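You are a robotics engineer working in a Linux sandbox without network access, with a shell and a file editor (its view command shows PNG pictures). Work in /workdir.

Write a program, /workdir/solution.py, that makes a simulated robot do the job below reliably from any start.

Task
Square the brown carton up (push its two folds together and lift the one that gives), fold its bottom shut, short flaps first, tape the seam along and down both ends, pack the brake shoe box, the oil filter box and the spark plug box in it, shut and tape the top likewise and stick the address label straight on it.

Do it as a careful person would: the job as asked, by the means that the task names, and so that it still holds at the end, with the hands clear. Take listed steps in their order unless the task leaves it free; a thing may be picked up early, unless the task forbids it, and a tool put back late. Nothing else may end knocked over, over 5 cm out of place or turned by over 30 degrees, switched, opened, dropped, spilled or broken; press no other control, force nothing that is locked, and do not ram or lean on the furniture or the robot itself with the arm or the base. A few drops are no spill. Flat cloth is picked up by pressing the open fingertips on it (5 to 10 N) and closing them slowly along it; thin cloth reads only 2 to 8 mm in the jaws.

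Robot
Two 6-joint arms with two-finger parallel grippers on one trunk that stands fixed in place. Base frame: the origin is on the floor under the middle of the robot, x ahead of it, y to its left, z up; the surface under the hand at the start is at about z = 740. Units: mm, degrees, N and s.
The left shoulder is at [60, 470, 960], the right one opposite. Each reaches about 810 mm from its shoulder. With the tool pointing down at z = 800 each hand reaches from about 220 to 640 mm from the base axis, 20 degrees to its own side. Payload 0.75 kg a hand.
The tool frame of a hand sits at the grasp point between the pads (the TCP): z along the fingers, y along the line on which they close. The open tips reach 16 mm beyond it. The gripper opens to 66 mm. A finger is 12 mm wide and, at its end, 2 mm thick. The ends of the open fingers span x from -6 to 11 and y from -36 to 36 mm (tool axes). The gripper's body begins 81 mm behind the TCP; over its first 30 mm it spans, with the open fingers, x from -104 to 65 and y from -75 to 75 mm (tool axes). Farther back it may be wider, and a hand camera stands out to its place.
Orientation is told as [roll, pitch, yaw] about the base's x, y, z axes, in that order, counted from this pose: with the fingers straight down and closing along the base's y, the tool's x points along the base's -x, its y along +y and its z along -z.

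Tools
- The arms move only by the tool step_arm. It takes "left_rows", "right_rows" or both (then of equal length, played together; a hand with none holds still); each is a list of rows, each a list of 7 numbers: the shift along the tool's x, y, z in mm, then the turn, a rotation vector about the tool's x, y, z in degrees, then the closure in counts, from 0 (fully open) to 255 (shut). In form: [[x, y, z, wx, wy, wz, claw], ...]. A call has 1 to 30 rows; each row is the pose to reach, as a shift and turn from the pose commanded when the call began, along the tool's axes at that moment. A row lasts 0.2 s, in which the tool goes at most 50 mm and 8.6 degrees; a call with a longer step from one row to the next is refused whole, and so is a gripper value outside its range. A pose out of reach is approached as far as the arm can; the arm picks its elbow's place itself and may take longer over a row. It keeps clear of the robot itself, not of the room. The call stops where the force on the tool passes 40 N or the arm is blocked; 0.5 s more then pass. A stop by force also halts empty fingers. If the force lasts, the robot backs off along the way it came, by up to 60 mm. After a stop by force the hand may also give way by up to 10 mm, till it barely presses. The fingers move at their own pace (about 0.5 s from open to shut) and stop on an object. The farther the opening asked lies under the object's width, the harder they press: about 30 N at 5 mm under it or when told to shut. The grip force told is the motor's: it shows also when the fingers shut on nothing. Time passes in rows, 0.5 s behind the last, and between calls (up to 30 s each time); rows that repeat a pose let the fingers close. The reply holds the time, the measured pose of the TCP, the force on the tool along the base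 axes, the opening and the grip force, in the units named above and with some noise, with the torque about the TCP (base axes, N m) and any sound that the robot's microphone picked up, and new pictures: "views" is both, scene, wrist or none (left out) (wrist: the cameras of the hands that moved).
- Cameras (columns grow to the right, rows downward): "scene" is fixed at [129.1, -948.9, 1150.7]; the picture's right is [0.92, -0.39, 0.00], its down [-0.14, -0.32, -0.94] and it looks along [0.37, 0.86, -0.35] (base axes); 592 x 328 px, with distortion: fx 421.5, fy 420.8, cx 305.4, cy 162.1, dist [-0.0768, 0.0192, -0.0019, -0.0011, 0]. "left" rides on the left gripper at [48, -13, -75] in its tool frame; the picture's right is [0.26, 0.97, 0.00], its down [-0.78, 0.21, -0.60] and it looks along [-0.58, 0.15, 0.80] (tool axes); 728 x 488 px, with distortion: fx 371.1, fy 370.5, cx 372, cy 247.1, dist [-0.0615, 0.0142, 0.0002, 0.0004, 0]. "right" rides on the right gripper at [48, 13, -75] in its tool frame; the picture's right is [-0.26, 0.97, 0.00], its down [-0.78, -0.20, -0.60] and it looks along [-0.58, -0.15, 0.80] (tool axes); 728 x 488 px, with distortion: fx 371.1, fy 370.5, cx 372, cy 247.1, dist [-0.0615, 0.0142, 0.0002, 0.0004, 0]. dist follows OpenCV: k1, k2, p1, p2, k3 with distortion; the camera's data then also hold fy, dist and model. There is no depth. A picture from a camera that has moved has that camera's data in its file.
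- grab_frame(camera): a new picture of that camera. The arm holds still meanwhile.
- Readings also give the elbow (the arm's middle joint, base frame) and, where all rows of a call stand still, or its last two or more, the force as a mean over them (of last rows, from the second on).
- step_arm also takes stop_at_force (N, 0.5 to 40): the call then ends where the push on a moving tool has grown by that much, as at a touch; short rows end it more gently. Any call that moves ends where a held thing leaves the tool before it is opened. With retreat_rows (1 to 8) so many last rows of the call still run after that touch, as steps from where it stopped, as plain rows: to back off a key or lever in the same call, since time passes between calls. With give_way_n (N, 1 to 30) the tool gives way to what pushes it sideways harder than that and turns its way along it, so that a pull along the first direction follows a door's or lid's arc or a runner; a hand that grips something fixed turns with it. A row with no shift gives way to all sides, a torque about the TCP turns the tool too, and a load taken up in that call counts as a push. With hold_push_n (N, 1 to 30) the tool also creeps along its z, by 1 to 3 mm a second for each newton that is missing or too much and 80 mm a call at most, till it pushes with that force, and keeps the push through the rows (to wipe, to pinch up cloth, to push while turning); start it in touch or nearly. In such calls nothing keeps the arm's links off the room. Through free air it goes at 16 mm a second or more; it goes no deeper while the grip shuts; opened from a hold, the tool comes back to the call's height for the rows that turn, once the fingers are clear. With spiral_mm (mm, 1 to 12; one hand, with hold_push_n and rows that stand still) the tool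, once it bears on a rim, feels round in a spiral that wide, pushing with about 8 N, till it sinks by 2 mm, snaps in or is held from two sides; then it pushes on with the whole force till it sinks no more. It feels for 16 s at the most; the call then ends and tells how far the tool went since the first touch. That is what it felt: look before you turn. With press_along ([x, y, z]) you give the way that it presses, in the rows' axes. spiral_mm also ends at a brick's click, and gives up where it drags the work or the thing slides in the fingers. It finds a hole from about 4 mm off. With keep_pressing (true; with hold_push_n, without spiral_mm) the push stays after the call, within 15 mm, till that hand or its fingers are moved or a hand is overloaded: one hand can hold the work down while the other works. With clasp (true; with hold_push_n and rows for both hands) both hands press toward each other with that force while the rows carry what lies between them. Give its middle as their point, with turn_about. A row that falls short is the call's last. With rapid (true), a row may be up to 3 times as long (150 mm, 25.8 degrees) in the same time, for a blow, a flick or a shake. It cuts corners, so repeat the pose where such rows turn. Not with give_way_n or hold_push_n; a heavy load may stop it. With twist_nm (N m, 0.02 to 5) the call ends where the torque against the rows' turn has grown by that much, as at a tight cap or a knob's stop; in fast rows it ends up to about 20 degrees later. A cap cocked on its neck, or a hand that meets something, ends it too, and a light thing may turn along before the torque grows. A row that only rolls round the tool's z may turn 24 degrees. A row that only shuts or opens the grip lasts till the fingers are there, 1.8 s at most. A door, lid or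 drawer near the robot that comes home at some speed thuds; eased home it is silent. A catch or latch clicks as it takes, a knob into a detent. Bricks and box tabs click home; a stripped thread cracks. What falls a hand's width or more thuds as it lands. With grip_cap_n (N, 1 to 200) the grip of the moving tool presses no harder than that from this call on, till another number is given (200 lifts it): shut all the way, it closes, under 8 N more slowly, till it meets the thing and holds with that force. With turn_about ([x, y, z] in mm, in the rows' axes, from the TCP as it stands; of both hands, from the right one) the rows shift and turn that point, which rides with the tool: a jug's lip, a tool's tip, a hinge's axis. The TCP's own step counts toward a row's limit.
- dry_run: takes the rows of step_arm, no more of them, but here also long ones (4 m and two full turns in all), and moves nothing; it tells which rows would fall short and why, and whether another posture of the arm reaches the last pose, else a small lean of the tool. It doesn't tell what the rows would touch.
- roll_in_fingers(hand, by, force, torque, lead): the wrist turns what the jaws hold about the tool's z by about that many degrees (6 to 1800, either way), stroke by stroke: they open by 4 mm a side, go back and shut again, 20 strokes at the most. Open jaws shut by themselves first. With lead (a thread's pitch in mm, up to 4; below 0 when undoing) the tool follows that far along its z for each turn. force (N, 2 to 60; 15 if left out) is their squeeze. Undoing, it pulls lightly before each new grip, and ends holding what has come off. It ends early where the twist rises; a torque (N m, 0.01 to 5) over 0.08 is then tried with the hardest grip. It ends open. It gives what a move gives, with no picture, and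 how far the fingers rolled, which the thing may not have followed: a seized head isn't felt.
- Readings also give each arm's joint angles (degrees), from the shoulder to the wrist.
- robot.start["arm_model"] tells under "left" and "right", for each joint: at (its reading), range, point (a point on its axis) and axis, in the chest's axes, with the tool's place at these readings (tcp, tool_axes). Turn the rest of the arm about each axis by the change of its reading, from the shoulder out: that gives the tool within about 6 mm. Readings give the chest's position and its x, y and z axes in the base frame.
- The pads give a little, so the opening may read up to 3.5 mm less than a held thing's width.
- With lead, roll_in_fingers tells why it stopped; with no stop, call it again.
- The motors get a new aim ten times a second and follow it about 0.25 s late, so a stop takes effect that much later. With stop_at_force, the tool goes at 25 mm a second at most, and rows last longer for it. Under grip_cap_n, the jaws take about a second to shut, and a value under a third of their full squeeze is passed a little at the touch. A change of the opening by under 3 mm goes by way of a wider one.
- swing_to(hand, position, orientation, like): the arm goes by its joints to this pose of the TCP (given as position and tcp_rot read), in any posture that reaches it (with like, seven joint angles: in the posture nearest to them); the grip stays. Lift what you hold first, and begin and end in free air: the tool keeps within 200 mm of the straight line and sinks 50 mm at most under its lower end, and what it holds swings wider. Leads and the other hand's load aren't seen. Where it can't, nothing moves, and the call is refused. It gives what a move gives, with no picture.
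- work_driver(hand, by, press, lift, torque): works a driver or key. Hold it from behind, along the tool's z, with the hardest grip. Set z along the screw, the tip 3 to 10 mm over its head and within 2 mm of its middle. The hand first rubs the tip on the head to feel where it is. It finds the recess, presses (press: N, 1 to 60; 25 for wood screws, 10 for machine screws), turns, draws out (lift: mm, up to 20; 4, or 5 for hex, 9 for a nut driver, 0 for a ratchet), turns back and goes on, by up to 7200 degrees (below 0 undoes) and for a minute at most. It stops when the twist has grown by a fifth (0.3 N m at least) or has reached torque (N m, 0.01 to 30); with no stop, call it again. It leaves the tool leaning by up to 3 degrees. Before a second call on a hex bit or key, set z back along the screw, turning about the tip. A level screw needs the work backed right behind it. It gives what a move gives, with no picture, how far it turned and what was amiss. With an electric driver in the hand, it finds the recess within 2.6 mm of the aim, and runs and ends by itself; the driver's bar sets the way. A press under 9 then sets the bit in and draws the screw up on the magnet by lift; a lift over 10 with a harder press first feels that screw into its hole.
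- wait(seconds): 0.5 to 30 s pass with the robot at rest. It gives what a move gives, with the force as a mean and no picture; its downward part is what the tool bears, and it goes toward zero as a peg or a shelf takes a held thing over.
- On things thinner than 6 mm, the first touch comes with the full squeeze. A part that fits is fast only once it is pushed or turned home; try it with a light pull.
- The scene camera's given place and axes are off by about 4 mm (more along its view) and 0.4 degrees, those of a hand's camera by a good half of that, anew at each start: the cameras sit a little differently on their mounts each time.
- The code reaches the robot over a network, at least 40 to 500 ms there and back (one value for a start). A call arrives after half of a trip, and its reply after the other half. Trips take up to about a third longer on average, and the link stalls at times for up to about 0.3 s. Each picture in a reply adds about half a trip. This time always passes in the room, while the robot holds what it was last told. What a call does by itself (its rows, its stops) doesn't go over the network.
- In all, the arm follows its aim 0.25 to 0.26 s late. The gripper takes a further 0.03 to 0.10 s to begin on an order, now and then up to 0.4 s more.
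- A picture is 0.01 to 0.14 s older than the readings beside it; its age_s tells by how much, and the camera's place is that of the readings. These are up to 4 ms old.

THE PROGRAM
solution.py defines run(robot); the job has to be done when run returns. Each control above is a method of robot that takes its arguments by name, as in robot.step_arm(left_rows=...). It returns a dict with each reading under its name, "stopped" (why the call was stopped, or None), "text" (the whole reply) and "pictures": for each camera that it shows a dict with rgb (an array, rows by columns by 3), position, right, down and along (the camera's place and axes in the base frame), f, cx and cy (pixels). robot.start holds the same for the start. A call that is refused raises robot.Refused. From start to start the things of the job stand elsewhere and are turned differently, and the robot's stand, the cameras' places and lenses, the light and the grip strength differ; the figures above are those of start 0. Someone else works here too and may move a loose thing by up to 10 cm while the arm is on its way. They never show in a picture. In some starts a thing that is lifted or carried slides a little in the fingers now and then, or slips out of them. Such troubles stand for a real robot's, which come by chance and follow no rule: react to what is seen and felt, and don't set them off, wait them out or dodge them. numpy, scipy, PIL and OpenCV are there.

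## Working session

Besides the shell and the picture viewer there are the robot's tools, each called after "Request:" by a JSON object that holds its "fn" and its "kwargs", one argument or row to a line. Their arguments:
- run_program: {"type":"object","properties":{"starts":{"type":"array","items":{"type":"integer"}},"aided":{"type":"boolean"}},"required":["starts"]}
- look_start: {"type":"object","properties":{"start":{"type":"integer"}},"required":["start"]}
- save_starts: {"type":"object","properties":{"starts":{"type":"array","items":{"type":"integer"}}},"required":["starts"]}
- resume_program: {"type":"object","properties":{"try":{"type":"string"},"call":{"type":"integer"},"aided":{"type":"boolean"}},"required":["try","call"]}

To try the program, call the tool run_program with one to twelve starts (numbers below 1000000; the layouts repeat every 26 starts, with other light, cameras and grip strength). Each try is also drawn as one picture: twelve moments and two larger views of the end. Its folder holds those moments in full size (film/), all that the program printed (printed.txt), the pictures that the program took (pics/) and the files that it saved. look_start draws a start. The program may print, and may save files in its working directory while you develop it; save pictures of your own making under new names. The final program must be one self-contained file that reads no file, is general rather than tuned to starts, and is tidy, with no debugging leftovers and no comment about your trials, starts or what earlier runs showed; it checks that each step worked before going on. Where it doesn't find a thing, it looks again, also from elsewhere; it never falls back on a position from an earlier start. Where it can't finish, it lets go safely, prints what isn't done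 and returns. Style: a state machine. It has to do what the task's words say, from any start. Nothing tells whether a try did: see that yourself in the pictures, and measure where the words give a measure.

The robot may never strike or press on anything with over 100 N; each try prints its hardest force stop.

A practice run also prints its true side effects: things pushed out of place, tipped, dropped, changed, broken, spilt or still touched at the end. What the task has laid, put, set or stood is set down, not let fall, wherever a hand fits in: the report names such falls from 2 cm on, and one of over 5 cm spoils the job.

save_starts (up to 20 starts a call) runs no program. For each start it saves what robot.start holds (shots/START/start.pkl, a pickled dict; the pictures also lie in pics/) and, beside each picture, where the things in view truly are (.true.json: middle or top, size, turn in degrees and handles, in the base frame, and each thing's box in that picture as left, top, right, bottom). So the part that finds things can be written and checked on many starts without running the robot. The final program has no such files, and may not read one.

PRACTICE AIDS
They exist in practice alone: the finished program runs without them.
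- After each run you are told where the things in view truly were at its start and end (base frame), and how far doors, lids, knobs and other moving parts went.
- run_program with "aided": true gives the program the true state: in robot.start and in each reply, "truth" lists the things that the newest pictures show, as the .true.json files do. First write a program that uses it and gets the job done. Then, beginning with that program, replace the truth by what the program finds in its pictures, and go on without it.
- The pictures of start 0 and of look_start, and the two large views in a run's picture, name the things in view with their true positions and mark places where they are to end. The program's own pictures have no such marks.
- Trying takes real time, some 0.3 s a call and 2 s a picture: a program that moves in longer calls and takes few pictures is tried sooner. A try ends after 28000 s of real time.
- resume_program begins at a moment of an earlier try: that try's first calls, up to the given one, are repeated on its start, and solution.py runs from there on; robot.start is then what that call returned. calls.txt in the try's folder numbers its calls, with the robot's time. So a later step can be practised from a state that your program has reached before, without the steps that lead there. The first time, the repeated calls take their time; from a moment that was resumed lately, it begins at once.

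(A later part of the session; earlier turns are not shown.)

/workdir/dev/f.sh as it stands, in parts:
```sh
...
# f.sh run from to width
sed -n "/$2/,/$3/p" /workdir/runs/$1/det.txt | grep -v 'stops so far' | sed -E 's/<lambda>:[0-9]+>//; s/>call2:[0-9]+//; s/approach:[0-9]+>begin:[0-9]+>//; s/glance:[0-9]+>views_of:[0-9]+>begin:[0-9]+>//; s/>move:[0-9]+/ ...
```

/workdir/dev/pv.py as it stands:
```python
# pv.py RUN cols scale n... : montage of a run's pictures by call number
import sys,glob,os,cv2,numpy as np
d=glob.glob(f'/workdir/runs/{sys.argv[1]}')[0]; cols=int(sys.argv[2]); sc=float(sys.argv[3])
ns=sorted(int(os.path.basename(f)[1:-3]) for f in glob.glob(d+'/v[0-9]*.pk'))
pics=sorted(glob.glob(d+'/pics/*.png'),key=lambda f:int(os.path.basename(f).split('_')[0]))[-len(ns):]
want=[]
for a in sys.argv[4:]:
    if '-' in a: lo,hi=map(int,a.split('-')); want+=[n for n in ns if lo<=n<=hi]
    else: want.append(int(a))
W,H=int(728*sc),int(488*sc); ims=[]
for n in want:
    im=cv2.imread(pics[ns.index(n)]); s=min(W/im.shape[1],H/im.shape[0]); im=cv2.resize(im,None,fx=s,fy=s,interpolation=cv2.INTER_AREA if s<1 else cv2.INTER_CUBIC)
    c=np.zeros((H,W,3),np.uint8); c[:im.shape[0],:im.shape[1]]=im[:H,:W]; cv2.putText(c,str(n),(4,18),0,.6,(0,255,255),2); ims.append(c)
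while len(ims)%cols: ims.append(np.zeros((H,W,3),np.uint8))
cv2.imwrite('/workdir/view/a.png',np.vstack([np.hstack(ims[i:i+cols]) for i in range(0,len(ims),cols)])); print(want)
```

```bash
cd /workdir/dev; awk '$1+0>=149 && $1+0<=164' ../runs/063_start40/det.txt | sed -E 's/<lambda>:[0-9]+>//; s/>call2:[0-9]+//; s/\.\]/]/g; s/\. / /g; s/  +/ /g' | cut -c1-330; sed -n '/    def take_gun/,/    def feel_table/p' ../fin/job.py; sed -n '/    def carry_gun/,/    def pinch_label/p' ../fin/way.py; sed -n '1,/^LABEL_LENGTH/p' ../fin/obj.py | grep -n -i -A6 "gun\|ROLLER" | head -50; python3 pv.py 063_start40 2 0.7 149 158 165 173
```

```text
150 t402 tape:2389>roll:2369>move:699 rows16 | l at[438 17 892] lag[14.1 10.8 0.3] p[-1.6 -5.8 -1.8] F[-2 16 4] w0.0 | r at[ 377 -233 883] lag[15.8 -8.4 15.4] p[1.6 5.8 0 ] F[ -5 -19 11] w22.2
151 t407 tape:2390>roll:2369>move:699 rows20 | l at[441 19 892] lag[16.7 12.8 0.3] p[-0.8 -2.9 -0.9] F[-7 15 3] w0.0 | r at[ 385 -229 893] lag[24.4 -5.1 25.7] p[0.8 2.9 0 ] F[ -9 -18 11] w21.8
152 t411 tape:2390>roll:2369>move:699 rows20 | l at[441 19 892] lag[16.9 12.7 0.3] p[-0.8 -2.9 -0.9] F[-5 14 4] w0.0 | r at[ 384 -231 901] lag[25.3 -1 33.6] p[0.8 2.9 0 ] F[-10 -17 18] w21.8
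153 t412 tape:2391>move:699 rows2 heard: rip, snap, rip, snap | l at[434 12 892] lag[10.1 6.5 0.4] p[0 0 0] F[-5 8 1] w0.0 | r at[ 367 -233 876] lag[ 7.9 -2.3 8.5] p[0 0 0] F[ 0 -4 2] w22.2
154 t419 tape:2392>roll:2369>move:699 rows29 | r at[ 337 -293 1000] lag[-4 3.5 0.5] p[0 0 0] F[ -6 1 -11] w22.2
155 t420 tape:2393>move:699 rows3 | l at[430 29 891] lag[-0.7 0.3 -0.6] p[0 0 0] F[10 -7 -4] w0.0
156 t426 tape:2394>lay_gun:2150>carry_gun:2138>move:699 rows25 | r at[ 609 -523 798] lag[-1.7 3 -0.3] p[0 0 0] F[-14 0 -8] w22.2
157 t427 tape:2394>lay_gun:2150>carry_gun:2139>settle:780 rows1 | r at[ 611 -526 798] lag[ 0.7 -0 -0.1] p[0 0 0] F[-14 0 -9] w21.8
159 t430 tape:2394>lay_gun:2152>move:699 rows6 | r at[ 605 -507 762] lag[ 0.3 1 -1.2] p[0 0 0] F[ 0 1 -1] w21.8
160 t435 tape:2394>lay_gun:2154>move:699 rows21 | r at[ 521 -563 747] lag[59.6 -7.3 53.7] p[0 0 0] F[ 6 1 32] w22.2
161 t436 tape:2394>lay_gun:2154>move:699 rows21 stopped in row 4 (right hand): the force on the tool passed its limit at 50 N (the readings are from after the stop); the commanded pose is now the measured one | r at[ 508 -574 737] lag[0 0 0] p[0 0 0] F[-7 2 -1] w21.8
162 t437 recover:2582>let_go:2561>move:699 rows1 | l at[430 30 893] lag[-0.7 1.2 1.4] p[0 0 0] F[-3 1 -0] w0.0 | r at[ 508 -574 737] lag[-0.3 -0.6 -0 ] p[0 0 0] F[-4 1 -7] w21.8
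163 t439 recover:2582>let_go:2566>move:699 rows8 | l at[436 44 940] lag[-1.7 -1 -7.1] p[0 0 0] F[-2 0 -5] w0.0
164 t442 recover:2582>let_go:2566>move:699 rows9 | r at[ 504 -576 802] lag[ 0.8 -2.2 0.9] p[0 0 0] F[ 2 -0 -10] w21.1
    def take_gun(self):
        arm = self.arm['right']
        pick = self.planner(GUN_NAME).pick_gun(self.things[GUN_NAME].T)
        if pick:
            pick.widths[0] = OPEN
        over, at, *lift, tilted = self.close_in(GUN_NAME, 'right', pick)
        self.body.move({'right': blend(at, over, 0.5)}, widths={'right': 54})
        self.body.settle('right')
        self.body.move({'right': at}, speed=6)
        need(16 < self.body.grip('right', SHUT) < 28, 'the fingers have missed the tape gun')
        found = self.things.pop(GUN_NAME).T
        if apart(found, self.gun_left)[0] > 22:
            self.gun_home = found
        arm.holds, arm.load = GUN_NAME, (0.25, 0 * EZ)
        self.body.move({'right': lift}, speed=10)
        arm.load, self.hold = (0.46, 110 * EZ), np.append(USUAL_HOLD[:3], (USUAL_HOLD[3] - 8, 0))
        self.see_gun((8, 0.6, 5, 10, 5))
        need((np.abs(self.hold - USUAL_HOLD)[:3] < (25, 10, 14)).all(), 'the tape gun has slid in the fingers')
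        # The gun keeps its slant as the hand tilts on, which brings the handle in line with the fingers.
        more = np.clip(USUAL_HOLD[3] - self.hold[3], 0, 16)
        self.body.move({'right': blend(lift[-1], tilted, more / 16)}, speed=10)
        self.hold[3] += more

    def see_gun(self, doubt=(5, 0.6, 3, 3, 4)):
        """The right hand's camera tells how the gun sits in the fingers."""
        arm = self.arm['right']
        need(arm.width > 14, 'the tape gun has slipped out of the fingers')
        found, fit = fit_hold(self.eyes.look('right'), arm.actual, arm.width, self.hold, doubt)
        if fit.support > 0.22:
            self.hold = found
        arm.held, arm.point = GUN.at(gun_in_hand(self.hold)).blocks(), apply(gun_in_hand(self.hold), ROLLER)

    def carry_gun(self, goal):
        blocks = self.carton.blocks() + self.arm['left'].blocks()
        run = need(self.planner().carry_gun(goal, self.hold, blocks), 'there is no way for the tape gun')
        self.body.move({'right': run.poses}, speed=16, turn=5)
        self.body.settle('right')
        self.see_gun((5, 0.6, 3, 7, 4))

    def lay_gun(self):
        arm, planner = self.arm['right'], self.planner()

        def laying(start=None):
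            homes = (shifted(self.gun_home, by) for by in ((0, 0, 0), (0, 0, 12), (0, 0, -12), (0, 25, 0), (0, -25, 0)))
            runs = filter(None, (planner.lay_gun(home, self.hold, start) for home in homes))
            return need(next(runs, None), 'there is no way to lay the tape gun down')

        self.carry_gun(laying().poses[0])
        run = laying(arm.q)
        self.body.move({'right': run.poses[:2]})
        arm.load = (0.25, 0 * EZ)
        self.body.move({'right': run.poses[2:]}, speed=10)
        self.leave_gun()

    def leave_gun(self):
        """The right hand comes away from the gun, which lies on the table, and sees where it is."""
        arm = self.arm['right']
        arm.empty()
        self.things[GUN_NAME] = GUN.at(self.gun_home)
        self.body.grip('right', OPEN)
        self.body.move({'right': raised(arm.goal, 80)}, speed=12)
        if self.sight(GUN_NAME, 'right') is None:
            self.search(GUN_NAME)
        self.gun_left = self.things[GUN_NAME].T

    def lift_off(self, hand, height=30.0):
        """The hand stops pushing and rises, toward its shoulder if it does not reach straight up."""
        arm = self.arm[hand]
        self.body.move(press={hand: NO_PUSH})
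        inward = unit((arm.shoulder - arm.goal)[:3, 3] * (1, 1, 0))
        for share in (0, 0.5, 1, -0.5):
            with contextlib.suppress(NoWay):
                return self.body.move({hand: pose(height * (EZ + share * inward)) @ arm.goal})

    def feel_table(self, plan):
    def carry_gun(self, goal, hold, blocks=()):
        """The hand goes to a pose by an even turn, which keeps the hanging gun's weight from twisting it in the fingers."""
        arm = self.arm['right']
        held = [ball for T, half in GUN.at(gun_in_hand(hold)).blocks() for ball in balls((-half, half), T)]
        shifts = np.array(list(itertools.product((-80, -40, 0, 40), (-60, 0, 60), (-40, 0, 40, 80, 120))))
        keys = []
        for s in np.linspace(0, 1, 7)[1:]:
            T, bulge = blend(arm.goal, goal, s), math.sin(math.pi * s)
            keys.append(Key([pose(bulge * shift) @ T for shift in shifts], self.blocks + list(blocks),
                            (((shifts - 40 * EZ) / 60) ** 2).sum(1), 22, False, held=held if s < 1 else ()))
        return choose(arm, keys, arm.q)

    def pick_gun(self, home):
        """The handle is gripped from above and drawn up, the nose staying on the table till the gun hangs."""
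        stages = ((0, 100, 0), (0, 29, 0), (30, 150, 10), (60, 283, 12), (80, 353, 28))
        return choose(self.arm['right'], [Key(home @ pose((GRIPPED_AT + ahead, HANDLE_MIDDLE[1], z), ry(-tilt) @ DOWN), self.blocks, width=54, touch=False)
                                          for ahead, z, tilt in stages])

    def lay_gun(self, home, hold, start=None):
        """The gun's nose is set on the table, if need be short of its place, and its handle lowered."""
        def key(short, pitch, height):
            slipped = vec(*hold[:3], min(hold[3], pitch * max(hold[3] / HANGING, 1.17)), 0)
            return Key(gun_tipped(home, pitch, height, short) @ inv(gun_in_hand(slipped)), self.blocks, short / 120, 22, False)

        stages = [(HANGING, height) for height in (40, 10, 0)] + [(pitch, 0) for pitch in np.linspace(70, 0, 8)]
        return min((choose(self.arm['right'], [key(short, *stage) for stage in stages], start) for short in (0, 35, 70, 105, 140)), key=cost_of)

    def pinch_label(self, hand, label, grip, carton):
48:# The tape gun lies on its side: x toward its nose, z up. It runs along -y when its nose is down.
49:ROLLER, HANDLE_MIDDLE = vec(141, -51, 29), vec(-89.4, -16.3, 29)
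50:GUN = Thing(np.eye(4),
51-            [(np.eye(4), drum(36.5, 10.2, 54.3, 6.3, 54), 'tape'), (np.eye(4), drum(36.5, 10.2, 35.4, 6.3, 55.5), 'red'),
52-             (np.eye(4), prism([(82, 32), (126, -45), (127, -44), (83, 33)], 5, 53), 'tape'),
53-             (pose(HANDLE_MIDDLE), brick(66.4, 10.2, 18.6, 7.8), 'red'),
54-             *solids([part((120, 156), (-64, -18), (4, 54)), part((-30, 120), (-48, 0), (0, 4)), part((-24, 0), (-32, 0), (4, 46))])],
55-            [part((-156, -22), (-27, -5), (10, 48)), part((-22, 94), (-46, 64), (0, 58)), part((94, 154), (-63, -15), (0, 54))])
56-
--
58:def gun_in_hand(hold):
59:    """The gun's frame in tool axes. `hold`: where the handle is gripped (along, across, up), its hang and its play."""
60-    along, across, up, hang, play = hold
61-    return inv(pose((along, HANDLE_MIDDLE[1] + across + 0.3 * play, up), rz(-play) @ ry(-hang) @ DOWN))
62-
63-
64-# The label lies on its feeder and juts out toward -y.
65-LABEL_LENGTH, LABEL_WIDTH, LABEL = 114.0, 76.0, pose((0, -27, 75), rz(90))
[149, 158, 165, 173]
```

View /workdir/view/a.png

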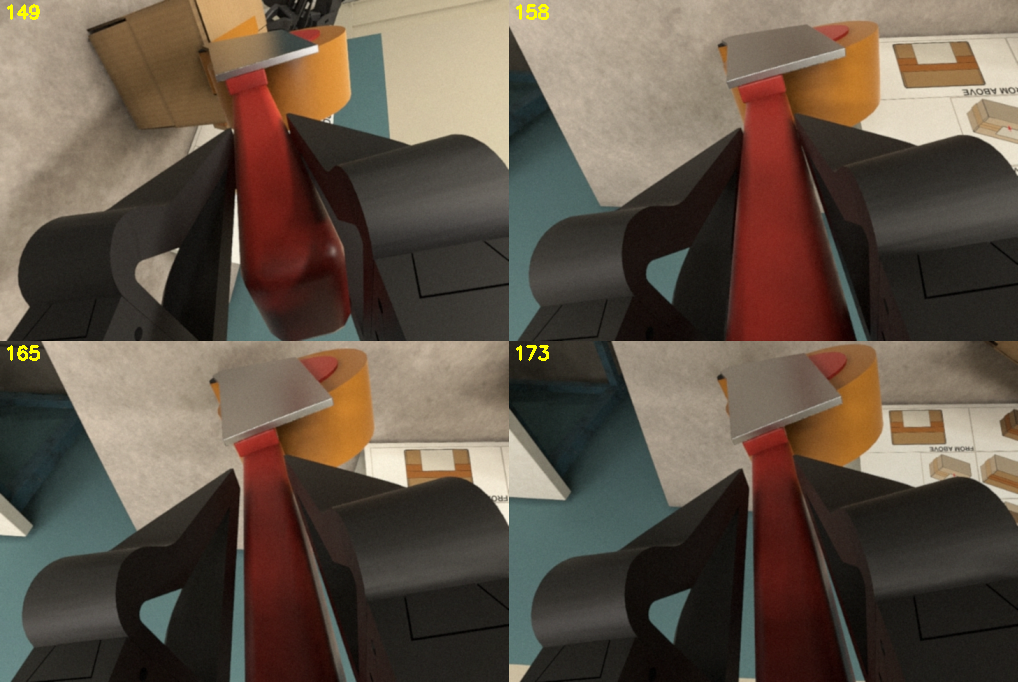

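```bash
cd /workdir/dev; for s in 52 69 75 71 53 30 33 40; do echo "-- $s"; awk '/== tape/{printf "\n"} /hold/{gsub(/[\[\]]/," "); printf "%d/%d/%d/%d ", $3,$5,$6,$7}' ../runs/063_start$s/out.txt | cut -c1-200; echo; grep -h "roll:2369" ../runs/063_start$s/det.txt | grep "tape:2390" | sed -E 's/.*\| r at\[[^]]*\] (lag\[[^]]*\]).*(F\[[^]]*\]).*/\1\2/; s/  +/ /g' | tr '\n' ' '; echo; done
```

```text
-- 52

-96/23/80/0 -96/24/84/0 -96/23/85/4 -94/25/82/5 -94/25/83/6 -94/25/83/6 -96/27/82/-3 -95/27/82/-7 -96/26/86/-3 
-97/22/84/0 -97/22/86/-1 -99/18/87/4 -100/18/87/5 -92/22/87/-2 -96/23/86/-8 -99/20/92/0 
-98/25/80/0 -97/26/82/-1 -98/25/83/2 -98/25/83/3 -98/25/84/4 -98/25/84/5 -99/25/84/-1 -100/26/84/-8 -100/26/88/-4 
-98/22/85/0 -96/24/87/-1 -96/23/86/3 -96/23/86/5 -98/23/84/-2 -97/24/86/-7 -98/24/91/-3 

lag[-3.1 -4. -6.7]F[-2. -5. -9.] lag[ -0.1 -10.4 -0.4]F[-11. -12. 3.] lag[-1.5 -1.8 -3.3]F[-2. -4. -8.] lag[ 2.5 -5.3 2.2]F[-10. -11. 2.] lag[ 1.5 -4.7 -4.1]F[-3. -5. -7.] lag[ 3.6 -10.8 0.6]F[ -8. -12. 2.] lag[-1.4 -4.6 -5.8]F[-3. -5. -7.] lag[ 3.4 -12.6 -1.4]F[-10. -14. 7.] 
-- 69

-94/24/68/0 -95/24/81/-1 -97/22/83/3 -97/22/83/4 -97/22/83/4 -97/22/83/4 -96/24/82/-1 -96/25/83/-6 -97/23/85/-3 
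-95/23/69/0 -95/22/79/-1 -98/21/81/2 -98/21/82/3 -99/21/82/0 -96/23/83/-7 -98/23/87/-2 

lag[-1.4 -4.4 -2.3]F[-4. -4. -8.] lag[ 0.4 -5.4 3. ]F[-10. -11. -0.] lag[-2. -3.6 -4.2]F[-2. -6. -8.] lag[ 0.5 -7.1 0.3]F[ -9. -10. -1.] 
-- 75

-96/24/69/0 -92/25/78/-1 -93/24/77/1 -93/24/77/1 -93/24/77/1 -93/24/77/2 -93/24/77/-1 -94/24/77/-7 -94/23/79/-5 
-93/26/65/0 -94/24/86/0 -97/20/88/4 -98/18/89/5 -95/22/87/-1 -97/23/87/-6 -96/24/91/-2 
-94/26/65/0 -93/24/76/-1 -93/24/77/1 -93/24/77/1 -93/24/77/1 -93/25/78/1 -94/25/78/-1 -94/25/78/-7 -95/24/79/-4 
-94/23/67/0 -95/23/79/-1 -96/22/81/2 -94/23/79/1 -96/22/79/0 -95/22/79/-7 -97/21/80/-5 

lag[ 0.5 -7.1 -5.5]F[-3. -7. -8.] lag[ 3.4 -10.4 1.1]F[-11. -13. 1.] lag[-3.9 -2.8 -4.6]F[-2. -4. -7.] lag[ 0.6 -8. 0.2]F[-8. -9. -1.] lag[ 5.5 -7.5 -4.1]F[ 1. -5. -10.] lag[ 7.4 -9.3 2.9]F[ -7. -10. -1.] lag[-1.3 -4.7 -3.1]F[-3. -4. -9.] lag[ 2.5 -8.7 1.2]F[ -9. -11. 0.] 
-- 71

-94/23/69/0 -95/22/80/-1 -97/20/83/2 -98/20/83/2 -98/19/83/2 -99/18/83/3 -97/20/82/0 -96/23/83/-6 -98/21/87/0 
-94/22/68/0 -97/20/85/0 -98/18/86/2 -99/17/86/3 -97/20/85/0 -94/22/85/-7 -99/19/90/-1 
-89/28/62/0 -88/26/76/0 -87/26/76/0 -87/26/76/1 -86/26/76/1 -87/26/76/1 -89/26/76/0 -91/27/76/-6 -91/27/78/-4 
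-93/25/66/0 -96/23/79/-1 -95/24/80/1 -95/24/80/3 -97/23/79/-1 -96/24/79/-7 -97/24/80/-4 

lag[ 1.8 -4.9 -2.2]F[ 0. -4. -9.] lag[ 5.2 -7.3 2.9]F[-8. -9. -3.] lag[ 0.4 -5.4 -3.1]F[-2. -7. -9.] lag[ 2.8 -7.5 4.1]F[ -9. -11. -4.] lag[ 4.5 -1.7 -1.9]F[ -0. -4. -10.] lag[ 4. -3.5 2.7]F[-10. -13. -0.] lag[-0.5 -6.3 -6.8]F[-2. -7. -8.] lag[ 3.8 -11.1 -0.5]F[-8. -9. -0.] 
-- 53

-95/22/74/0 -96/22/83/0 -95/23/83/1 -95/23/83/1 -95/23/83/2 -95/23/82/3 -96/23/83/-1 -96/23/84/-7 -96/23/89/-2 
-96/23/74/0 -96/24/82/-1 -95/24/81/1 -96/24/81/1 -96/24/81/-1 -97/24/83/-7 -98/24/86/-2 
-94/24/71/0 -95/24/84/-1 -95/23/82/1 -95/23/81/3 -95/24/83/4 -96/24/84/5 -97/23/83/-1 -97/25/86/-7 -99/24/90/-2 
-95/24/72/0 -94/23/87/-1 -95/23/86/1 -96/23/86/2 -96/23/86/-1 -97/24/87/-7 -99/23/90/-1 

lag[ 0.3 -7.5 -4.9]F[-2. -5. -9.] lag[ 4. -9.7 3.2]F[-10. -12. -1.] lag[ 0.6 -5.6 -4.1]F[-1. -6. -9.] lag[ 1.1 -7.2 2.5]F[ -9. -12. -3.] lag[-0.2 -4.8 -5. ]F[-1. -6. -9.] lag[ 2.8 -10.7 -0.3]F[ -8. -12. 1.] lag[-0.8 -5.7 -4.5]F[-2. -7. -9.] lag[ 1.3 -11. 0.1]F[-10. -15. 2.] 
-- 30

-96/21/88/0 -97/23/92/-3 -101/17/95/4 -102/15/96/7 -103/14/96/9 -102/12/97/9 -96/22/95/-4 -99/22/92/-8 -103/19/97/0 
-96/21/86/0 -95/23/87/-2 -99/18/88/3 -100/16/89/5 -95/22/87/-3 -95/23/86/-7 -100/20/93/0 
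-98/21/86/0 -96/23/86/-2 -101/18/88/4 -103/16/89/6 -104/15/89/8 -104/14/90/10 -95/21/88/-7 -96/23/88/-7 -102/20/93/0 
-97/21/89/0 -96/24/89/-2 -99/18/90/4 -101/16/91/6 -95/22/90/-7 -94/23/90/-7 -101/20/96/0 

lag[ 0.3 -0.1 -1. ]F[-0. -4. -9.] lag[ 5.6 -5.4 4. ]F[ -8. -10. -3.] lag[ 0.4 -3.3 -1.9]F[-1. -4. -9.] lag[ 3.9 -7.6 3.9]F[ -9. -11. -2.] lag[ 0.6 -4.8 -2.4]F[ -1. -5. -10.] lag[ 5.4 -8.4 2.4]F[ -8. -13. 2.] lag[-1.2 -1.1 -1.6]F[-3. -4. -8.] lag[ 1.8 -6.7 2.1]F[-10. -12. 1.] 
-- 33

-95/26/69/0 -95/26/83/0 -97/24/82/0 -100/22/82/1 -100/21/80/0 -101/20/83/2 -98/23/84/-1 -95/27/86/-6 -97/26/89/-2 
-92/26/70/0 -93/25/79/-1 -93/26/80/0 -93/26/81/1 -95/26/81/0 -94/27/81/-6 -96/26/84/-2 
-94/26/68/0 -94/26/81/-1 -96/25/82/1 -96/24/82/0 -99/23/82/1 -98/22/82/0 -97/25/81/-4 -96/26/81/-3 -96/26/81/-1 
-93/26/69/0 -94/26/80/-1 -96/25/82/3 -98/24/83/4 -96/25/83/0 -95/28/83/-7 -96/27/86/-2 
-94/26/69/0 -95/26/81/-1 -97/25/83/2 -96/26/82/1 -96/25/81/-1 -96/26/80/-7 -98/26/83/-3 

lag[ 1.7 -6.4 -2.6]F[-3. -5. -9.] lag[ 6.1 -10.6 2.5]F[-9. -9. -4.] lag[ 0.2 -4.8 -2.7]F[-2. -7. -8.] lag[ 3. -8. 3.]F[ -9. -13. -3.] lag[20.7 21.2 33.6]F[-2. -2. 6.] lag[26.2 37.6 44.8]F[-5. -4. 15.] lag[-0.7 -5.8 -4.8]F[-2. -5. -8.] lag[ 2.5 -11.2 -1.1]F[-10. -14. 4.] lag[ 1.7 -6.5 -3.3]F[-2. -5. -8.] lag[ 4.5 -8.9 1.9]F[ -9. -11. 0.] 
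-- 40

-96/24/86/0 -96/24/87/-2 -100/20/88/3 -101/18/89/5 -102/17/89/7 -103/16/90/8 -95/21/88/-7 -96/22/88/-7 -85/24/89/-2 -85/12/96/-1 -85/11/97/-1 -85/11/97/-1 
-85/11/99/-1 -85/11/99/-1 -85/11/99/-1 -85/10/99/-1 

lag[24.4 -5.1 25.7]F[ -9. -18. 11.] lag[25.3 -1. 33.6]F[-10. -17. 18.] 
```

```bash
cd /workdir/dev; c() { awk -v a=$2 -v b=$3 '($1+0>=a && $1+0<=b) || ($1 ~ /^#/ && substr($1,2)+0>=a && substr($1,2)+0<=b)' ../runs/063_start$1/det.txt | sed -E 's/<lambda>:[0-9]+>//; s/>call2:[0-9]+//; s/>move:699//; s/>roll:2369//; s/\.\]/]/g; s/\. / /g; s/  +/ /g; s/p\[0 0 0\]//g' | cut -c1-250; }; c 40 138 150; grep -n "not complete\|== tape\|== check\|fit_carton" ../runs/063_start33/out.txt | sed -n '12,32p' | cut -c1-190; grep -n "hold \[-96.* -3" ../runs/063_start33/out.txt; sed -n '2380,2390p' ../solution.py
```

```text
138 t376 tape:2379 rows11 heard: rip, rip | r at[ 372 -167 928] lag[-4.7 0.3 -4.6] p[ 0 0 -8.5] F[4 1 0] w22.6
 #139 hold [-103.4 3.8 16.3 90 8.9] 0.36 n109 [ 3 2.2 -2.1]
140 t380 tape:2379 rows11 heard: rip | r at[ 361 -213 922] lag[ -4.5 -7.4 -10.8] p[ 0 0 -8.5] F[ 1 2 -4] w23.0
141 t384 tape:2380 rows14 | r at[ 365 -212 977] lag[1.6 0.9 3.5]  F[ 2 1 -1] w23.0
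 #142 hold [-95.7 2.3 21.7 88.8 -7.4] 0.38 n126 [-2.4 -4.7 -0.8]
143 t388 tape:2382 rows13 | r at[ 364 -230 916] lag[ 4.1 -3.1 3.2]  F[ 2 -8 -1] w23.0
144 t389 tape:2383>lift_off:2171 rows3 | l at[411 -11 923] lag[-1.6 -3.7 4 ]  F[-2 1 4] w30.0
145 t391 tape:2383>lift_off:2175 rows4 | l at[412 -6 948] lag[-0.2 0.8 -1 ]  F[ 0 0 -5] w30.0
146 t394 tape:2385>begin:1832>travel:751 rows12 | l at[429 28 893] lag[-1.4 -1.4 1.5]  F[ 1 -1 2] w0.0
147 t396 tape:2386 rows5 | l at[429 12 892] lag[4.5 5.6 0.7]  F[-10 11 2] w0.0
148 t397 tape:2387 rows4 | l at[431 10 892] lag[6.7 4.5 0.4] p[-1.6 -5.8 -1.8] F[-3 13 4] w0.0 | r at[ 366 -226 918] lag[ 5.7 -0.1 11.1] p[1.6 5.8 0 ] F[ -1 -13 3] w23.0
 #149 hold [-96.2 2 22.7 88.4 -7.3] 0.38 n126 [-3.4 -4.2 -1.3]
150 t402 tape:2389 rows16 | l at[438 17 892] lag[14.1 10.8 0.3] p[-1.6 -5.8 -1.8] F[-2 16 4] w0.0 | r at[ 377 -233 883] lag[15.8 -8.4 15.4] p[1.6 5.8 0 ] F[ -5 -19 11] w22.2
39:#206 t548 cpu90 == tape
49:#250 t650 cpu97 == check_tape
50:  #255 fit_carton r0.0 0.72 n494 moved [ 3.8 -4.1] -0 (407,-94,74) back[ 3.3 -0.2  0.8] front[3.4 0.1 0.8] bb 44/90 rb 90/90 fb 51/90 lb 90/90 shear 88/87
51:  #255 fit_carton r0.0 0.85 n518 moved [ 3.8 -4.1] -0 (407,-94,74) back[ 3.3 -0.2  0.8] front[3.5 0.2 0.8] bb 90/90 rb 90/90 fb 90/90 lb 90/90 shear 88/87
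52:  #255 fit_carton r0.0 0.61 n415 moved [ 3.7 -4.1] -0 (407,-94,74) back[ 3.2 -0.4  0.8] front[3.4 0.3 0.8] bb 17/90 rb 90/90 fb 23/90 lb 90/90 shear 88/87
54:  #268 fit_carton r0.0 0.84 n375 moved [5.4 1.1] 0 (413,-92,74) back[ 3.1  3.8 -0.7] front[ 1.4 -0.6  0.3] lt -1/0 rt 5/-0 ft 0/1 shear 86/87 bt 3/3
56:  #281 fit_carton r0.0 0.88 n384 moved [2.  0.2] -1 (382,10,79) back[ 0.   0.7 -0.7] front[0.1 1.6 0.3] lt 1/0 rt -2/-0 shear 88/87 ft 1/1 bt 4/3
57:  #291 fit_carton r0.0 0.89 n354 moved [0.1 0.9] 1 (382,11,80) back[ 3.5  1.1 -0.7] front[ 2.8 -0.1  0.3] lt 0/0 rt -1/-0 ft -40/-38 shear 87/87 bt -32/-37
69:  #357 fit_carton r0.0 0.92 n335 moved [-2.6  2.4] 0 (397,-108,73) back[ 2.2  3.3 -0.7] front[0.6 0.6 0.3] lt 1/0 rt -1/-0 ft -37/-38 shear 87/87 bt -32/-37
71:  #371 fit_carton r0.0 0.88 n343 moved [-8.5  2.3] -4 (389,-105,69) back[0.9 0.2 0.3] front[-0.1  0.2  0.3] lt 88/85 ft -36/-38 rt 88/84 shear 87/87 bt -34/-37
73:  #381 fit_carton r0.0 0.95 n324 moved [-8.6 -1.4] 2 (380,-107,71) back[ 0.7 -0.2  0.3] front[-0.  -1.2  0.3] rt 90/90 bt 90/90 ft 90/90 lt 90/90 shear 89/89
74:#381 t1057 cpu181 == tape
86:#428 t1162 cpu190 == check_tape
87:  #433 fit_carton r0.0 0.82 n510 moved [-10.9 -19.4] 2 (369,-126,74) back[3.5 1.  0.3] front[3.3 0.8 0.3] rt 90/90 ft 45/90 lt 90/90 bt 50/90 shear 89/89
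88:  #433 fit_carton r0.0 0.94 n538 moved [-10.8 -19.7] 2 (370,-126,74) back[3.7 1.1 0.3] front[3.3 0.2 0.3] rt 90/90 ft 90/90 lt 90/90 bt 90/90 shear 89/89
89:  #433 fit_carton r0.0 0.71 n409 moved [-11.3 -19.9] 2 (369,-127,74) back[3.3 1.2 0.3] front[ 2.7 -0.3  0.3] rt 90/90 ft 13/90 lt 90/90 bt 16/90 shear 89/89
90:#433 t1173 cpu192 == tape
100:#478 t1282 cpu202 == check_tape
101:  #484 fit_carton r0.0 0.82 n493 moved [ 0.8 -1.2] -0 (370,-128,73) back[ 3.5 -0.3  0.3] front[ 3.2 -0.8  0.3] ft 47/90 rt 90/90 bt 45/90 lt 90/90 shear 89/89
102:  #484 fit_carton r0.0 0.92 n520 moved [ 1.  -1.3] -0 (371,-128,73) back[ 3.8 -0.2  0.3] front[ 3.3 -1.1  0.3] ft 90/90 rt 90/90 bt 90/90 lt 90/90 shear 89/89
103:  #484 fit_carton r0.0 0.70 n407 moved [ 0.6 -1.3] -0 (370,-128,73) back[ 3.3 -0.1  0.3] front[ 2.8 -1.2  0.3] ft 11/90 rt 90/90 bt 28/90 lt 90/90 shear 89/89
83:  #413 hold [-96.9   0.6  26.5  81.7  -3.6] 0.43 n125 [ 2.5 -2.1 -2.1]
113:  #536 hold [-96.6   0.2  25.7  81.2  -1.2] 0.40 n126 [ 2.9 -3.  -1.8]
114:  #543 hold [-96.9   1.6  26.3  80.8  -7.5] 0.40 n106 [ 1.9 -3.9 -2.6]
        roll(stages['over'], hanging, speed=4, turn=2)
        self.see_gun()
        roll(stages['round'], speed=3)
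        self.lift_off('left')
        brace = self.planner(*self.packed).brace(self.carton)
        self.begin(brace)
        self.body.play(brace, 1, 1, speed=5)
        roll(stages['against'], PLAY_ON_WALL, True, speed=3, turn=2)
        self.see_gun()
        roll(stages['down'], braced=True, speed=3)
        roll(stages['cut'], braced=True, speed=4, turn=2)
```

```bash
cd /workdir/dev; cat > c.sh <<'E'
#!/bin/bash
# c.sh run from to [width]: det.txt lines by call number
awk -v a=$2 -v b=$3 '($1+0>=a && $1+0<=b) || ($1 ~ /^#/ && substr($1,2)+0>=a && substr($1,2)+0<=b)' /workdir/runs/$1/det.txt | sed -E 's/<lambda>:[0-9]+>//; s/>call2:[0-9]+//; s/>move:[0-9]+//; s/>roll:[0-9]+//; s/\.\]/]/g; s/\. / /g; s/  +/ /g; s/p\[0 0 0\]//g; s/\(the readings.*one//' | cut -c1-${4:-250}
E
chmod +x c.sh; ./c.sh 063_start33 400 419; echo; for s in 52 69 75 71 53 30 33 40; do echo "-- $s"; grep -h "tape:238[0279]" ../runs/063_start$s/det.txt | sed -E 's/.*tape:23(8.).*\| r at\[[^]]*\] lag(\[[^]]*\]).*/\1\2/; s/  +/ /g; s/\[ /[/; s/\. / /g' | tr '\n' ' ' | sed 's/80\[/\n80[/g'; echo; done; python3 pv.py 063_start33 3 0.55 404 406 413; cp ../view/a.png ../view/b.png;  python3 pv.py 063_start40 3 0.55 139 142 149; python3 -c "
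import cv2,numpy as np; cv2.imwrite('/workdir/view/a.png',np.vstack([cv2.imread('/workdir/view/b.png'),cv2.imread('/workdir/view/a.png')]))"
```

```text
400 t1094 tape:2379 rows11 heard: rip, rip | r at[ 371 -130 853] lag[-1.3 1.2 -0.7] p[ 0 0 -8.5] F[4 1 0] w21.8
 #401 hold [-99.1 2.7 23 82.7 1.5] 0.41 n137 [ 5.7 -1 -3.8]
402 t1097 tape:2379 rows11 heard: rip | r at[ 359 -167 852] lag[-0.9 2.2 -0.5] p[ 0 0 -8.5] F[ 4 1 -0] w21.8
 #403 hold [-98.8 3.2 22.8 82.1 0.8] 0.38 n125 [ 6.6 -1.9 -5.4]
404 t1101 tape:2379 rows10 heard: rip | r at[ 349 -208 849] lag[ 0.7 -0.4 -0.9] p[ 0 0 -8.5] F[-4 4 -1] w21.8
405 t1104 tape:2380 rows13 | r at[ 343 -233 867] lag[ 3 -0.4 2 ]  F[-4 4 -5] w21.9
 #406 hold [-97 1.4 25.8 81.3 -4.1] 0.32 n92 [ 3.9 -4.1 -3.6]
407 t1108 tape:2382 rows11 | r at[ 349 -230 842] lag[ 7.4 -1.7 3.3]  F[ 3 -4 -5] w21.9
408 t1109 tape:2383>lift_off:2171 rows3 | l at[415 -22 849] lag[-2 -1.9 4.2]  F[-8 5 4] w29.9
409 t1111 tape:2383>lift_off:2175 rows4 | l at[417 -18 873] lag[-0.2 2.2 -1.8]  F[-0 0 -3] w29.9
410 t1114 tape:2385>begin:1832>travel:751 rows13 | l at[421 24 821] lag[-1.3 0.1 3.6]  F[ 2 -1 2] w0.0
411 t1116 tape:2386 rows5 | l at[419 6 817] lag[ 3.6 4.6 -0.3]  F[-8 10 4] w0.0
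412 t1117 tape:2387 rows4 | l at[398 -12 817] lag[-16.9 -13.5 -0.5] p[-1.8 -5.7 -1.8] F[-1 3 2] w0.0 | r at[ 350 -217 851] lag[6.6 3.5 7.8] p[1.8 5.7 0 ] F[ 1 -1 -2] w21.9
 #413 hold [-96.9 0.6 26.5 81.7 -3.6] 0.43 n125 [ 2.5 -2.1 -2.1]
414 t1122 tape:2389 rows16 heard: rip, rip | l at[398 -12 817] lag[-16.8 -13.7 -0.6] p[-1.8 -5.7 -1.8] F[-2 3 1] w0.0 | r at[ 355 -212 818] lag[12.6 13.3 25.4] p[1.8 5.7 0 ] F[1 0 9] w22.8
415 t1127 tape:2390 rows21 heard: rip | l at[403 -9 817] lag[-12.3 -10.6 -0.3] p[-0.9 -2.9 -0.9] F[-2 2 2] w0.0 | r at[ 363 -205 826] lag[20.7 21.2 33.6] p[0.9 2.9 0 ] F[-2 -2 6] w23.0
416 t1132 tape:2390 rows20 heard: rip | l at[403 -9 817] lag[-11.9 -10.5 -0.5] p[-0.9 -2.9 -0.9] F[-2 1 2] w0.0 | r at[ 366 -194 837] lag[26.2 37.6 44.8] p[0.9 2.9 0 ] F[-5 -4 15] w23.0
417 t1133 tape:2391 rows2 | l at[412 -2 816] lag[-2.9 -3.2 -1.4]  F[-2 1 2] w0.0 | r at[ 366 -195 837] lag[26 37.3 44.6]  F[-6 -3 16] w23.1
418 t1139 tape:2392 rows29 heard: rip, rip, snap | r at[ 316 -291 927] lag[-2.9 6.6 2.1]  F[ -5 1 -10] w21.8
419 t1140 tape:2393 rows3 | l at[422 24 816] lag[-0.6 -0.1 -0.7]  F[ 7 -6 -5] w0.0

-- 52

80[-4 0.7 -4.6] 82[0.1 -1.7 -1.6] 87[-1.4 -3.6 -4.9] 89[-2.9 -3.9 -6 ] 
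80[-0.2 1.5 -3.3] 82[1.4 -0.8 -1.8] 87[-0.1 -3.5 -7.3] 89[0.4 -2.8 -4.6] 
80[0.5 0.6 -0.7] 82[2.7 -1.6 0.2] 87[3 -3.3 -4 ] 89[3.7 -3.4 -1.5] 
80[-3.8 1.5 -4.3] 82[2 -1.4 -1.1] 87[-0.3 -2.8 -6.3] 89[-0.6 -2.9 -2.8] 
-- 69

80[-2.3 0.5 -1.9] 82[0.6 -3 -0.4] 87[1.3 -4.7 -3.7] 89[-0.6 -5.1 -2.8] 
80[-1 0.5 -2.1] 82[1.6 -0.1 -0.8] 87[-1.5 -2.5 -6.2] 89[-0.2 -4.6 -4.7] 
-- 75

80[0.4 0.2 -2 ] 82[4.7 -2.7 0.5] 87[3.6 -5.2 -6.2] 89[3.1 -7.7 -5 ] 
80[-4.1 -0.1 -3.4] 82[-1.1 -2.3 -2.8] 87[-3.5 -2.7 -7.2] 89[-3.6 -0.7 -3.5] 
80[0 -1.7 -1.7] 82[4.6 -0.8 0.6] 87[4.2 -5.2 -7.9] 89[5.6 -6.8 -3.3] 
80[-1.2 1.3 -0.8] 82[1.4 -3.9 -0.7] 87[0.5 -4.1 -5.3] 89[1.8 -5.9 -1 ] 
-- 71

80[0.9 1.8 1.6] 82[3.2 0.5 2.5] 87[1.3 -3.1 -5.6] 89[1.3 -4.7 -2.9] 
80[-0.2 -0.2 -2.4] 82[2.4 -2.2 2 ] 87[-1.8 -4.5 -7.5] 89[-0.6 -5.8 -4.7] 
80[3.3 -1.7 -0.6] 82[5.6 -2.6 1.2] 87[5.9 -5.7 -4.3] 89[6.1 -3.7 -1.7] 
80[-2.8 0.1 -3.7] 82[1.8 -1.9 -1.2] 87[-0.6 -4 -7.5] 89[2.3 -6.5 -4.4] 
-- 53

80[-0.1 -1.5 -3.2] 82[2.1 -2.8 -0.2] 87[-0.9 -7.1 -8.8] 89[-0.8 -6.7 -7.6] 
80[-0.3 -1.3 -2.7] 82[1.7 -1.3 -0.9] 87[-0.8 -5.7 -7.7] 89[-1.7 -4.6 -5 ] 
80[-1.9 0.2 -3.2] 82[1.7 -0.7 -1.1] 87[-0.2 -2 -5 ] 89[4 -4.4 -3.3] 
80[-1.9 1.1 -1.3] 82[1.2 -1 0.5] 87[-1.7 -3.1 -5.7] 89[3.2 -6.3 -3.3] 
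-- 30

80[3.7 -0.2 -0.4] 82[4.6 -4.6 -2.7] 87[1.9 -3.9 -4.9] 89[1.6 -2 -2.4] 
80[2.5 0.2 2.4] 82[2 -0.6 1.9] 87[1.4 -4.4 -3.7] 89[1.2 -4.9 -2.5] 
80[2.2 -2.3 -1.6] 82[3.5 -5.7 -2.5] 87[0.5 -3.4 -3.1] 89[4.4 -5.1 -2.1] 
80[-2.3 0.6 -2.4] 82[3.9 -7.8 -3.5] 87[1.2 -2.9 -0.8] 89[4.2 -3.3 0 ] 
-- 33

80[-1.3 -3.2 -2 ] 82[1.5 -2.3 0.8] 87[3.8 -2.9 4.9] 89[-0.5 -4.8 -3.1] 
80[-0.4 -0.6 -1.7] 82[1.7 -0.1 0.2] 87[0.1 -5.1 -7.4] 89[-1.2 -4.1 -4.3] 
80[3 -0.4 2 ] 82[7.4 -1.7 3.3] 87[6.6 3.5 7.8] 89[12.6 13.3 25.4] 
80[-2 -0.9 -1.6] 82[2.1 -2 -0 ] 87[0.1 -2.9 -6.2] 89[-0.5 -4.5 -3.9] 
80[0.2 -0.7 -0.8] 82[3.2 -2.3 -1.4] 87[0.7 -3.6 -6.1] 89[6.9 -7.1 -2.2] 
-- 40

80[1.6 0.9 3.5] 82[4.1 -3.1 3.2] 87[5.7 -0.1 11.1] 89[15.8 -8.4 15.4] 
[139, 142, 149]Traceback (most recent call last):
  File "/workdir/dev/pv.py", line 12, in <module>
    im=cv2.imread(pics[ns.index(n)]); s=min(W/im.shape[1],H/im.shape[0]); im=cv2.resize(im,None,fx=s,fy=s,interpolation=cv2.INTER_AREA if s<1 else cv2.INTER_CUBIC)
                       ~~~~~~~~^^^
ValueError: 404 is not in list
Traceback (most recent call last):
  File "<string>", line 2, in <module>
    import cv2,numpy as np; cv2.imwrite('/workdir/view/a.png',np.vstack([cv2.imread('/workdir/view/b.png'),cv2.imread('/workdir/view/a.png')]))
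                                                              ~~~~~~~~~^^^^^^^^^^^^^^^^^^^^^^^^^^^^^^^^^^^^^^^^^^^^^^^^^^^^^^^^^^^^^^^^^^^^^^^
ValueError: all the input array dimensions except for the concatenation axis must match exactly, but along dimension 1, the array at index 0 has size 1018 and the array at index 1 has size 1200
```

```bash
cd /workdir/dev; for s in 52 69 75 71 53 30 33 40; do echo "-- $s"; sed -n '/== stand/,/== tape/p' ../runs/063_start$s/out.txt | grep -v "r150" | sed -E 's/fit_carton r0.0//; s/back\[[^]]*\]//; s/front\[[^]]*\]//; s/\(the readings.*//; s/ cpu[0-9]+//; s/  +/ /g' | grep -v TROUBLE.stopped | cut -c1-130 | tr '\n' '|' | sed 's/|#/\n#/g'; echo; done; sed -n '/    def short_flaps/,/    def holding/p' ../fin/way.py
```

```text
-- 52
#100 t239 == stand| #115 0.90 n450 moved [ 2.9 -1.3] 0 (363,-171,-107) rb -0/-0 lb -1/0 fb 0/0 shear 92/92 bb -0/0
#115 t301 == fold_short| #121 STOP stopped in row 5 (right hand): the held thing left the tool; the commanded pose is now the measured one in <lambda>:272| #130 0.73 n352 moved [-0.8 2.8] 0 (362,-168,-107) fb -2/-1 rb 88/85 lb 88/88 shear 87/89 bb -4/-1
#130 t341 == fold_long| #140 0.86 n328 moved [-2.8 -9.3] -4 (359,-178,-111) lb 90/90 shear 88/87 fb 90/90 bb 90/90 rb 90/90
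#140 t370 == tape|
-- 69
#182 t496 == stand| #194 0.75 n472 moved [5.8 1. ] 0 (334,-145,-88) lb 5/0 rb -1/0 shear 86/86 fb -3/0 bb 2/0
#194 t547 == fold_short| #205 0.71 n462 moved [ 3.2 -0.7] -1 (363,-151,-108) rb -0/0 lb -2/0 fb -3/0 shear 100/98 bb -0/0| #210 STOP stopped in row 30 (right hand): the force on the tool passed its limit at 44 N | #221 0.48 n238 moved [23.6 0.4] -9 (387,-150,-117) rb -1/40 fb -12/-5 lb -4/35 bb -0/-1 shear 98/84
#221 t626 == fold_short| #226 STOP stopped in row 5 (right hand): the held thing left the tool; the commanded pose is now the measured one in <lambda>:272| #235 0.76 n417 moved [ 9.7 -7.7] 0 (386,-173,-116) shear 93/87 rt 88/1 lt 88/0 ft -1/0
#235 t669 == fold_long| #245 0.97 n394 moved [-6. -8.8] -4 (380,-182,-120) shear 93/87 lt 90/0 ft 90/-0 bt 90/6
#245 t697 == tape|
-- 75
#113 t325 == stand| #126 0.70 n349 moved [4.7 2. ] 0 (365,-148,-107) rb -5/0 lb 1/0 fb -1/0 bb -1/0 shear 84/82
#126 t381 == fold_short| #131 STOP stopped in row 5 (left hand): the held thing left the tool; the commanded pose is now the measured one in <lambda>:2728| #140 0.75 n320 moved [ 8.8 -7.1] -1 (373,-155,-108) rb 88/86 fb -2/-1 lb 88/90 bb -2/-1 shear 87/87
#140 t415 == fold_long| #150 0.93 n402 moved [-1.3 -9.9] -3 (372,-165,-112) lb 90/90 shear 87/87 fb 90/90 bb 90/90 rb 90/90
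#150 t444 == tape|
-- 71
#81 t206 == stand| #93 0.28 n162 moved [-5. 1.] 4 (395,-89,-103) lb 10/0 rb 0/-0 fb -1/0 shear 80/64 bb 12/0| #98 0.41 n318 moved [-17. 0.7] 9 (383,-89,-98) lb 6/0 rb 2/-0 fb -4/0 shear 75/64 bb 6/0
#98 t268 == fold_short| #109 0.84 n453 moved [-2. -0.8] 3 (398,-91,-98) rb 0/-0 lb 0/0 fb 0/0 bb 0/0 shear 68/69| #113 STOP stopped in row 23 (right hand): the force on the tool passed its limit at 40 N | #125 0.72 n548 moved [25. 7.6] 7 (423,-83,-92) lb 16/28 rb 8/37 fb -3/-3 shear 80/79 bb -11/-12
#125 t341 == fold_short| #131 STOP stopped in row 4 (right hand): the held thing left the tool; the commanded pose is now the measured one in <lambda>:272| #140 0.85 n474 moved [-1.2 -3.8] -3 (422,-87,-95) rb 88/85 fb -4/-3 lb 88/90 shear 87/87 bb -11/-12
#140 t380 == fold_long| #150 0.96 n366 moved [ -0.3 -12.1] -4 (421,-99,-99) lb 90/90 shear 87/87 fb 90/90 bb 90/90 rb 90/90
#150 t407 == tape|
-- 53
#141 t370 == stand| #153 0.89 n507 moved [-2.2 0. ] 0 (398,-90,-107) rb -1/0 lb -1/-0 fb 1/0 bb -0/0 shear 89/89
#153 t423 == fold_short| #158 STOP stopped in row 5 (right hand): the held thing left the tool; the commanded pose is now the measured one in <lambda>:272| #167 0.85 n472 moved [9.3 0.5] 1 (407,-89,-106) fb -2/-2 rb 88/87 lb 88/88 bb -2/-1 shear 87/88
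#167 t452 == fold_long| #177 0.95 n374 moved [ 1.1 -9.7] -3 (408,-99,-109) lb 90/90 shear 87/87 fb 90/90 bb 90/90 rb 90/90
#177 t481 == tape|
-- 30
#98 t266 == stand| #110 0.80 n478 moved [2.8 1.5] 1 (372,-132,-91) lb 1/0 rb -0/-0 fb -0/0 shear 82/83 bb 1/0
#110 t315 == fold_short| #115 STOP stopped in row 25 (right hand): the force on the tool passed its limit at 40 N | #126 0.71 n427 moved [ 15.4 -11.9] -2 (387,-144,-93) rb 0/40 lb 3/33 fb 1/-2 shear 90/91 bb -6/-4
#126 t356 == fold_short| #137 0.80 n342 moved [1.8 1.9] 1 (382,-108,-106) rb 0/40 lb 4/33 fb -2/-1 shear 89/89 bb -4/-4| #143 STOP stopped in row 4 (right hand): the held thing left the tool; the commanded pose is now the measured one in <lambda>:272| #152 0.80 n372 moved [ 9.7 -1.9] 0 (392,-110,-106) rb 88/85 fb -2/-1 lb 88/83 bb -5/-3 shear 85/87
#152 t436 == fold_long| #162 0.74 n271 moved [ 6.1 -4.9] -2 (398,-115,-108) lb 90/90 shear 87/87 fb 90/90 bb 90/90 rb 90/90
#162 t468 == tape|
-- 33
#92 t234 == stand| #104 0.84 n544 moved [ 1.4 -0.4] 3 (401,-90,-104) rb 0/-0 lb -0/0 fb 0/0 bb 0/0 shear 77/77
#104 t285 == fold_short| #109 STOP stopped in row 5 (right hand): the held thing left the tool; the commanded pose is now the measured one in <lambda>:272| #118 0.80 n438 moved [12.6 -6.2] -1 (414,-97,-105) rb 88/93 fb -2/-1 lb 88/83 bb 1/1 shear 88/87
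#118 t315 == fold_long| #128 0.93 n356 moved [ 1.4 -8.2] -2 (415,-105,-107) lb 90/90 shear 87/87 fb 90/89 bb 90/90 rb 90/90
#128 t344 == tape|
-- 40
#80 t221 == stand| #94 0.81 n428 moved [2. 1.1] 1 (382,-89,-100) rb 1/0 lb 1/0 fb -0/0 shear 89/89 bb -0/0
#94 t275 == fold_short| #99 STOP stopped in row 5 (right hand): the held thing left the tool; the commanded pose is now the measured one in <lambda>:2728| #108 0.72 n407 moved [10.6 -5.6] -0 (393,-94,-100) rb 88/84 fb -2/-2 lb 88/87 bb -2/-1 shear 88/87
#108 t305 == fold_long| #118 0.84 n378 moved [ 1.4 -9.2] -2 (394,-104,-103) lb 90/90 shear 87/87 fb 90/90 bb 90/90 rb 90/90
#118 t335 == tape|
    def short_flaps(self, carton, end):
        """Each open hand folds a short flap in with one finger and pinches it against its wall, so that it stays down."""
        keys = {}
        for hand in HANDS:
            side = carton.facing(hand, SHORT_SIDES)
            wall, upright = carton.wall(side), carton.flap(side, end, 0)
            R = np.concatenate([leaning(aim(-EZ, way * wall[:3, 2]), way * np.arange(0, 25, 6), range(-24, 25, 6)) for way in (1, -1)])

            def key(at, blocks, width=OPEN, straight=0, **more):
                poses = [poses_at(at + x * wall[:3, 0], R, one_finger(R, -wall[:3, 2], width)) for x in (-12, 0, 12)]
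                cost = np.tile(straight * (R[:, :, 2] @ wall[:3, 2] / 0.2) ** 2, 3)
                return Key(np.concatenate(poses), self.blocks + blocks, cost, width, **more)

            def rest(angle):
                return carton.folded(SHORT_SIDES, end, angle).blocks((side, end))

            first = carton.flap(side, end, min(carton.flaps[side, end], 0))
            keys[hand] = [key(apply(first, (0, 54, 22)), carton.blocks(), touch=False), key(apply(first, (0, 54, 2.5)), rest(0))]
            for angle in (15, 35, 55, 75, 95):
                flap = carton.flap(side, end, angle)
                keys[hand].append(key(apply(flap, (0, 54, 2.5)), rest(angle), push=-3.5 * flap[:3, 2]))
            long_parts = carton.blocks()[:6]
            keys[hand] += [key(apply(upright, (0, -34, -52)), rest(125), straight=2, push=-2 * EZ),
                           key(apply(upright, (0, -36, -16)), long_parts, 17, 4, push=-2 * EZ)]
        return self.together(**keys)

    def holding(self, carton, height, push=0.0):
```

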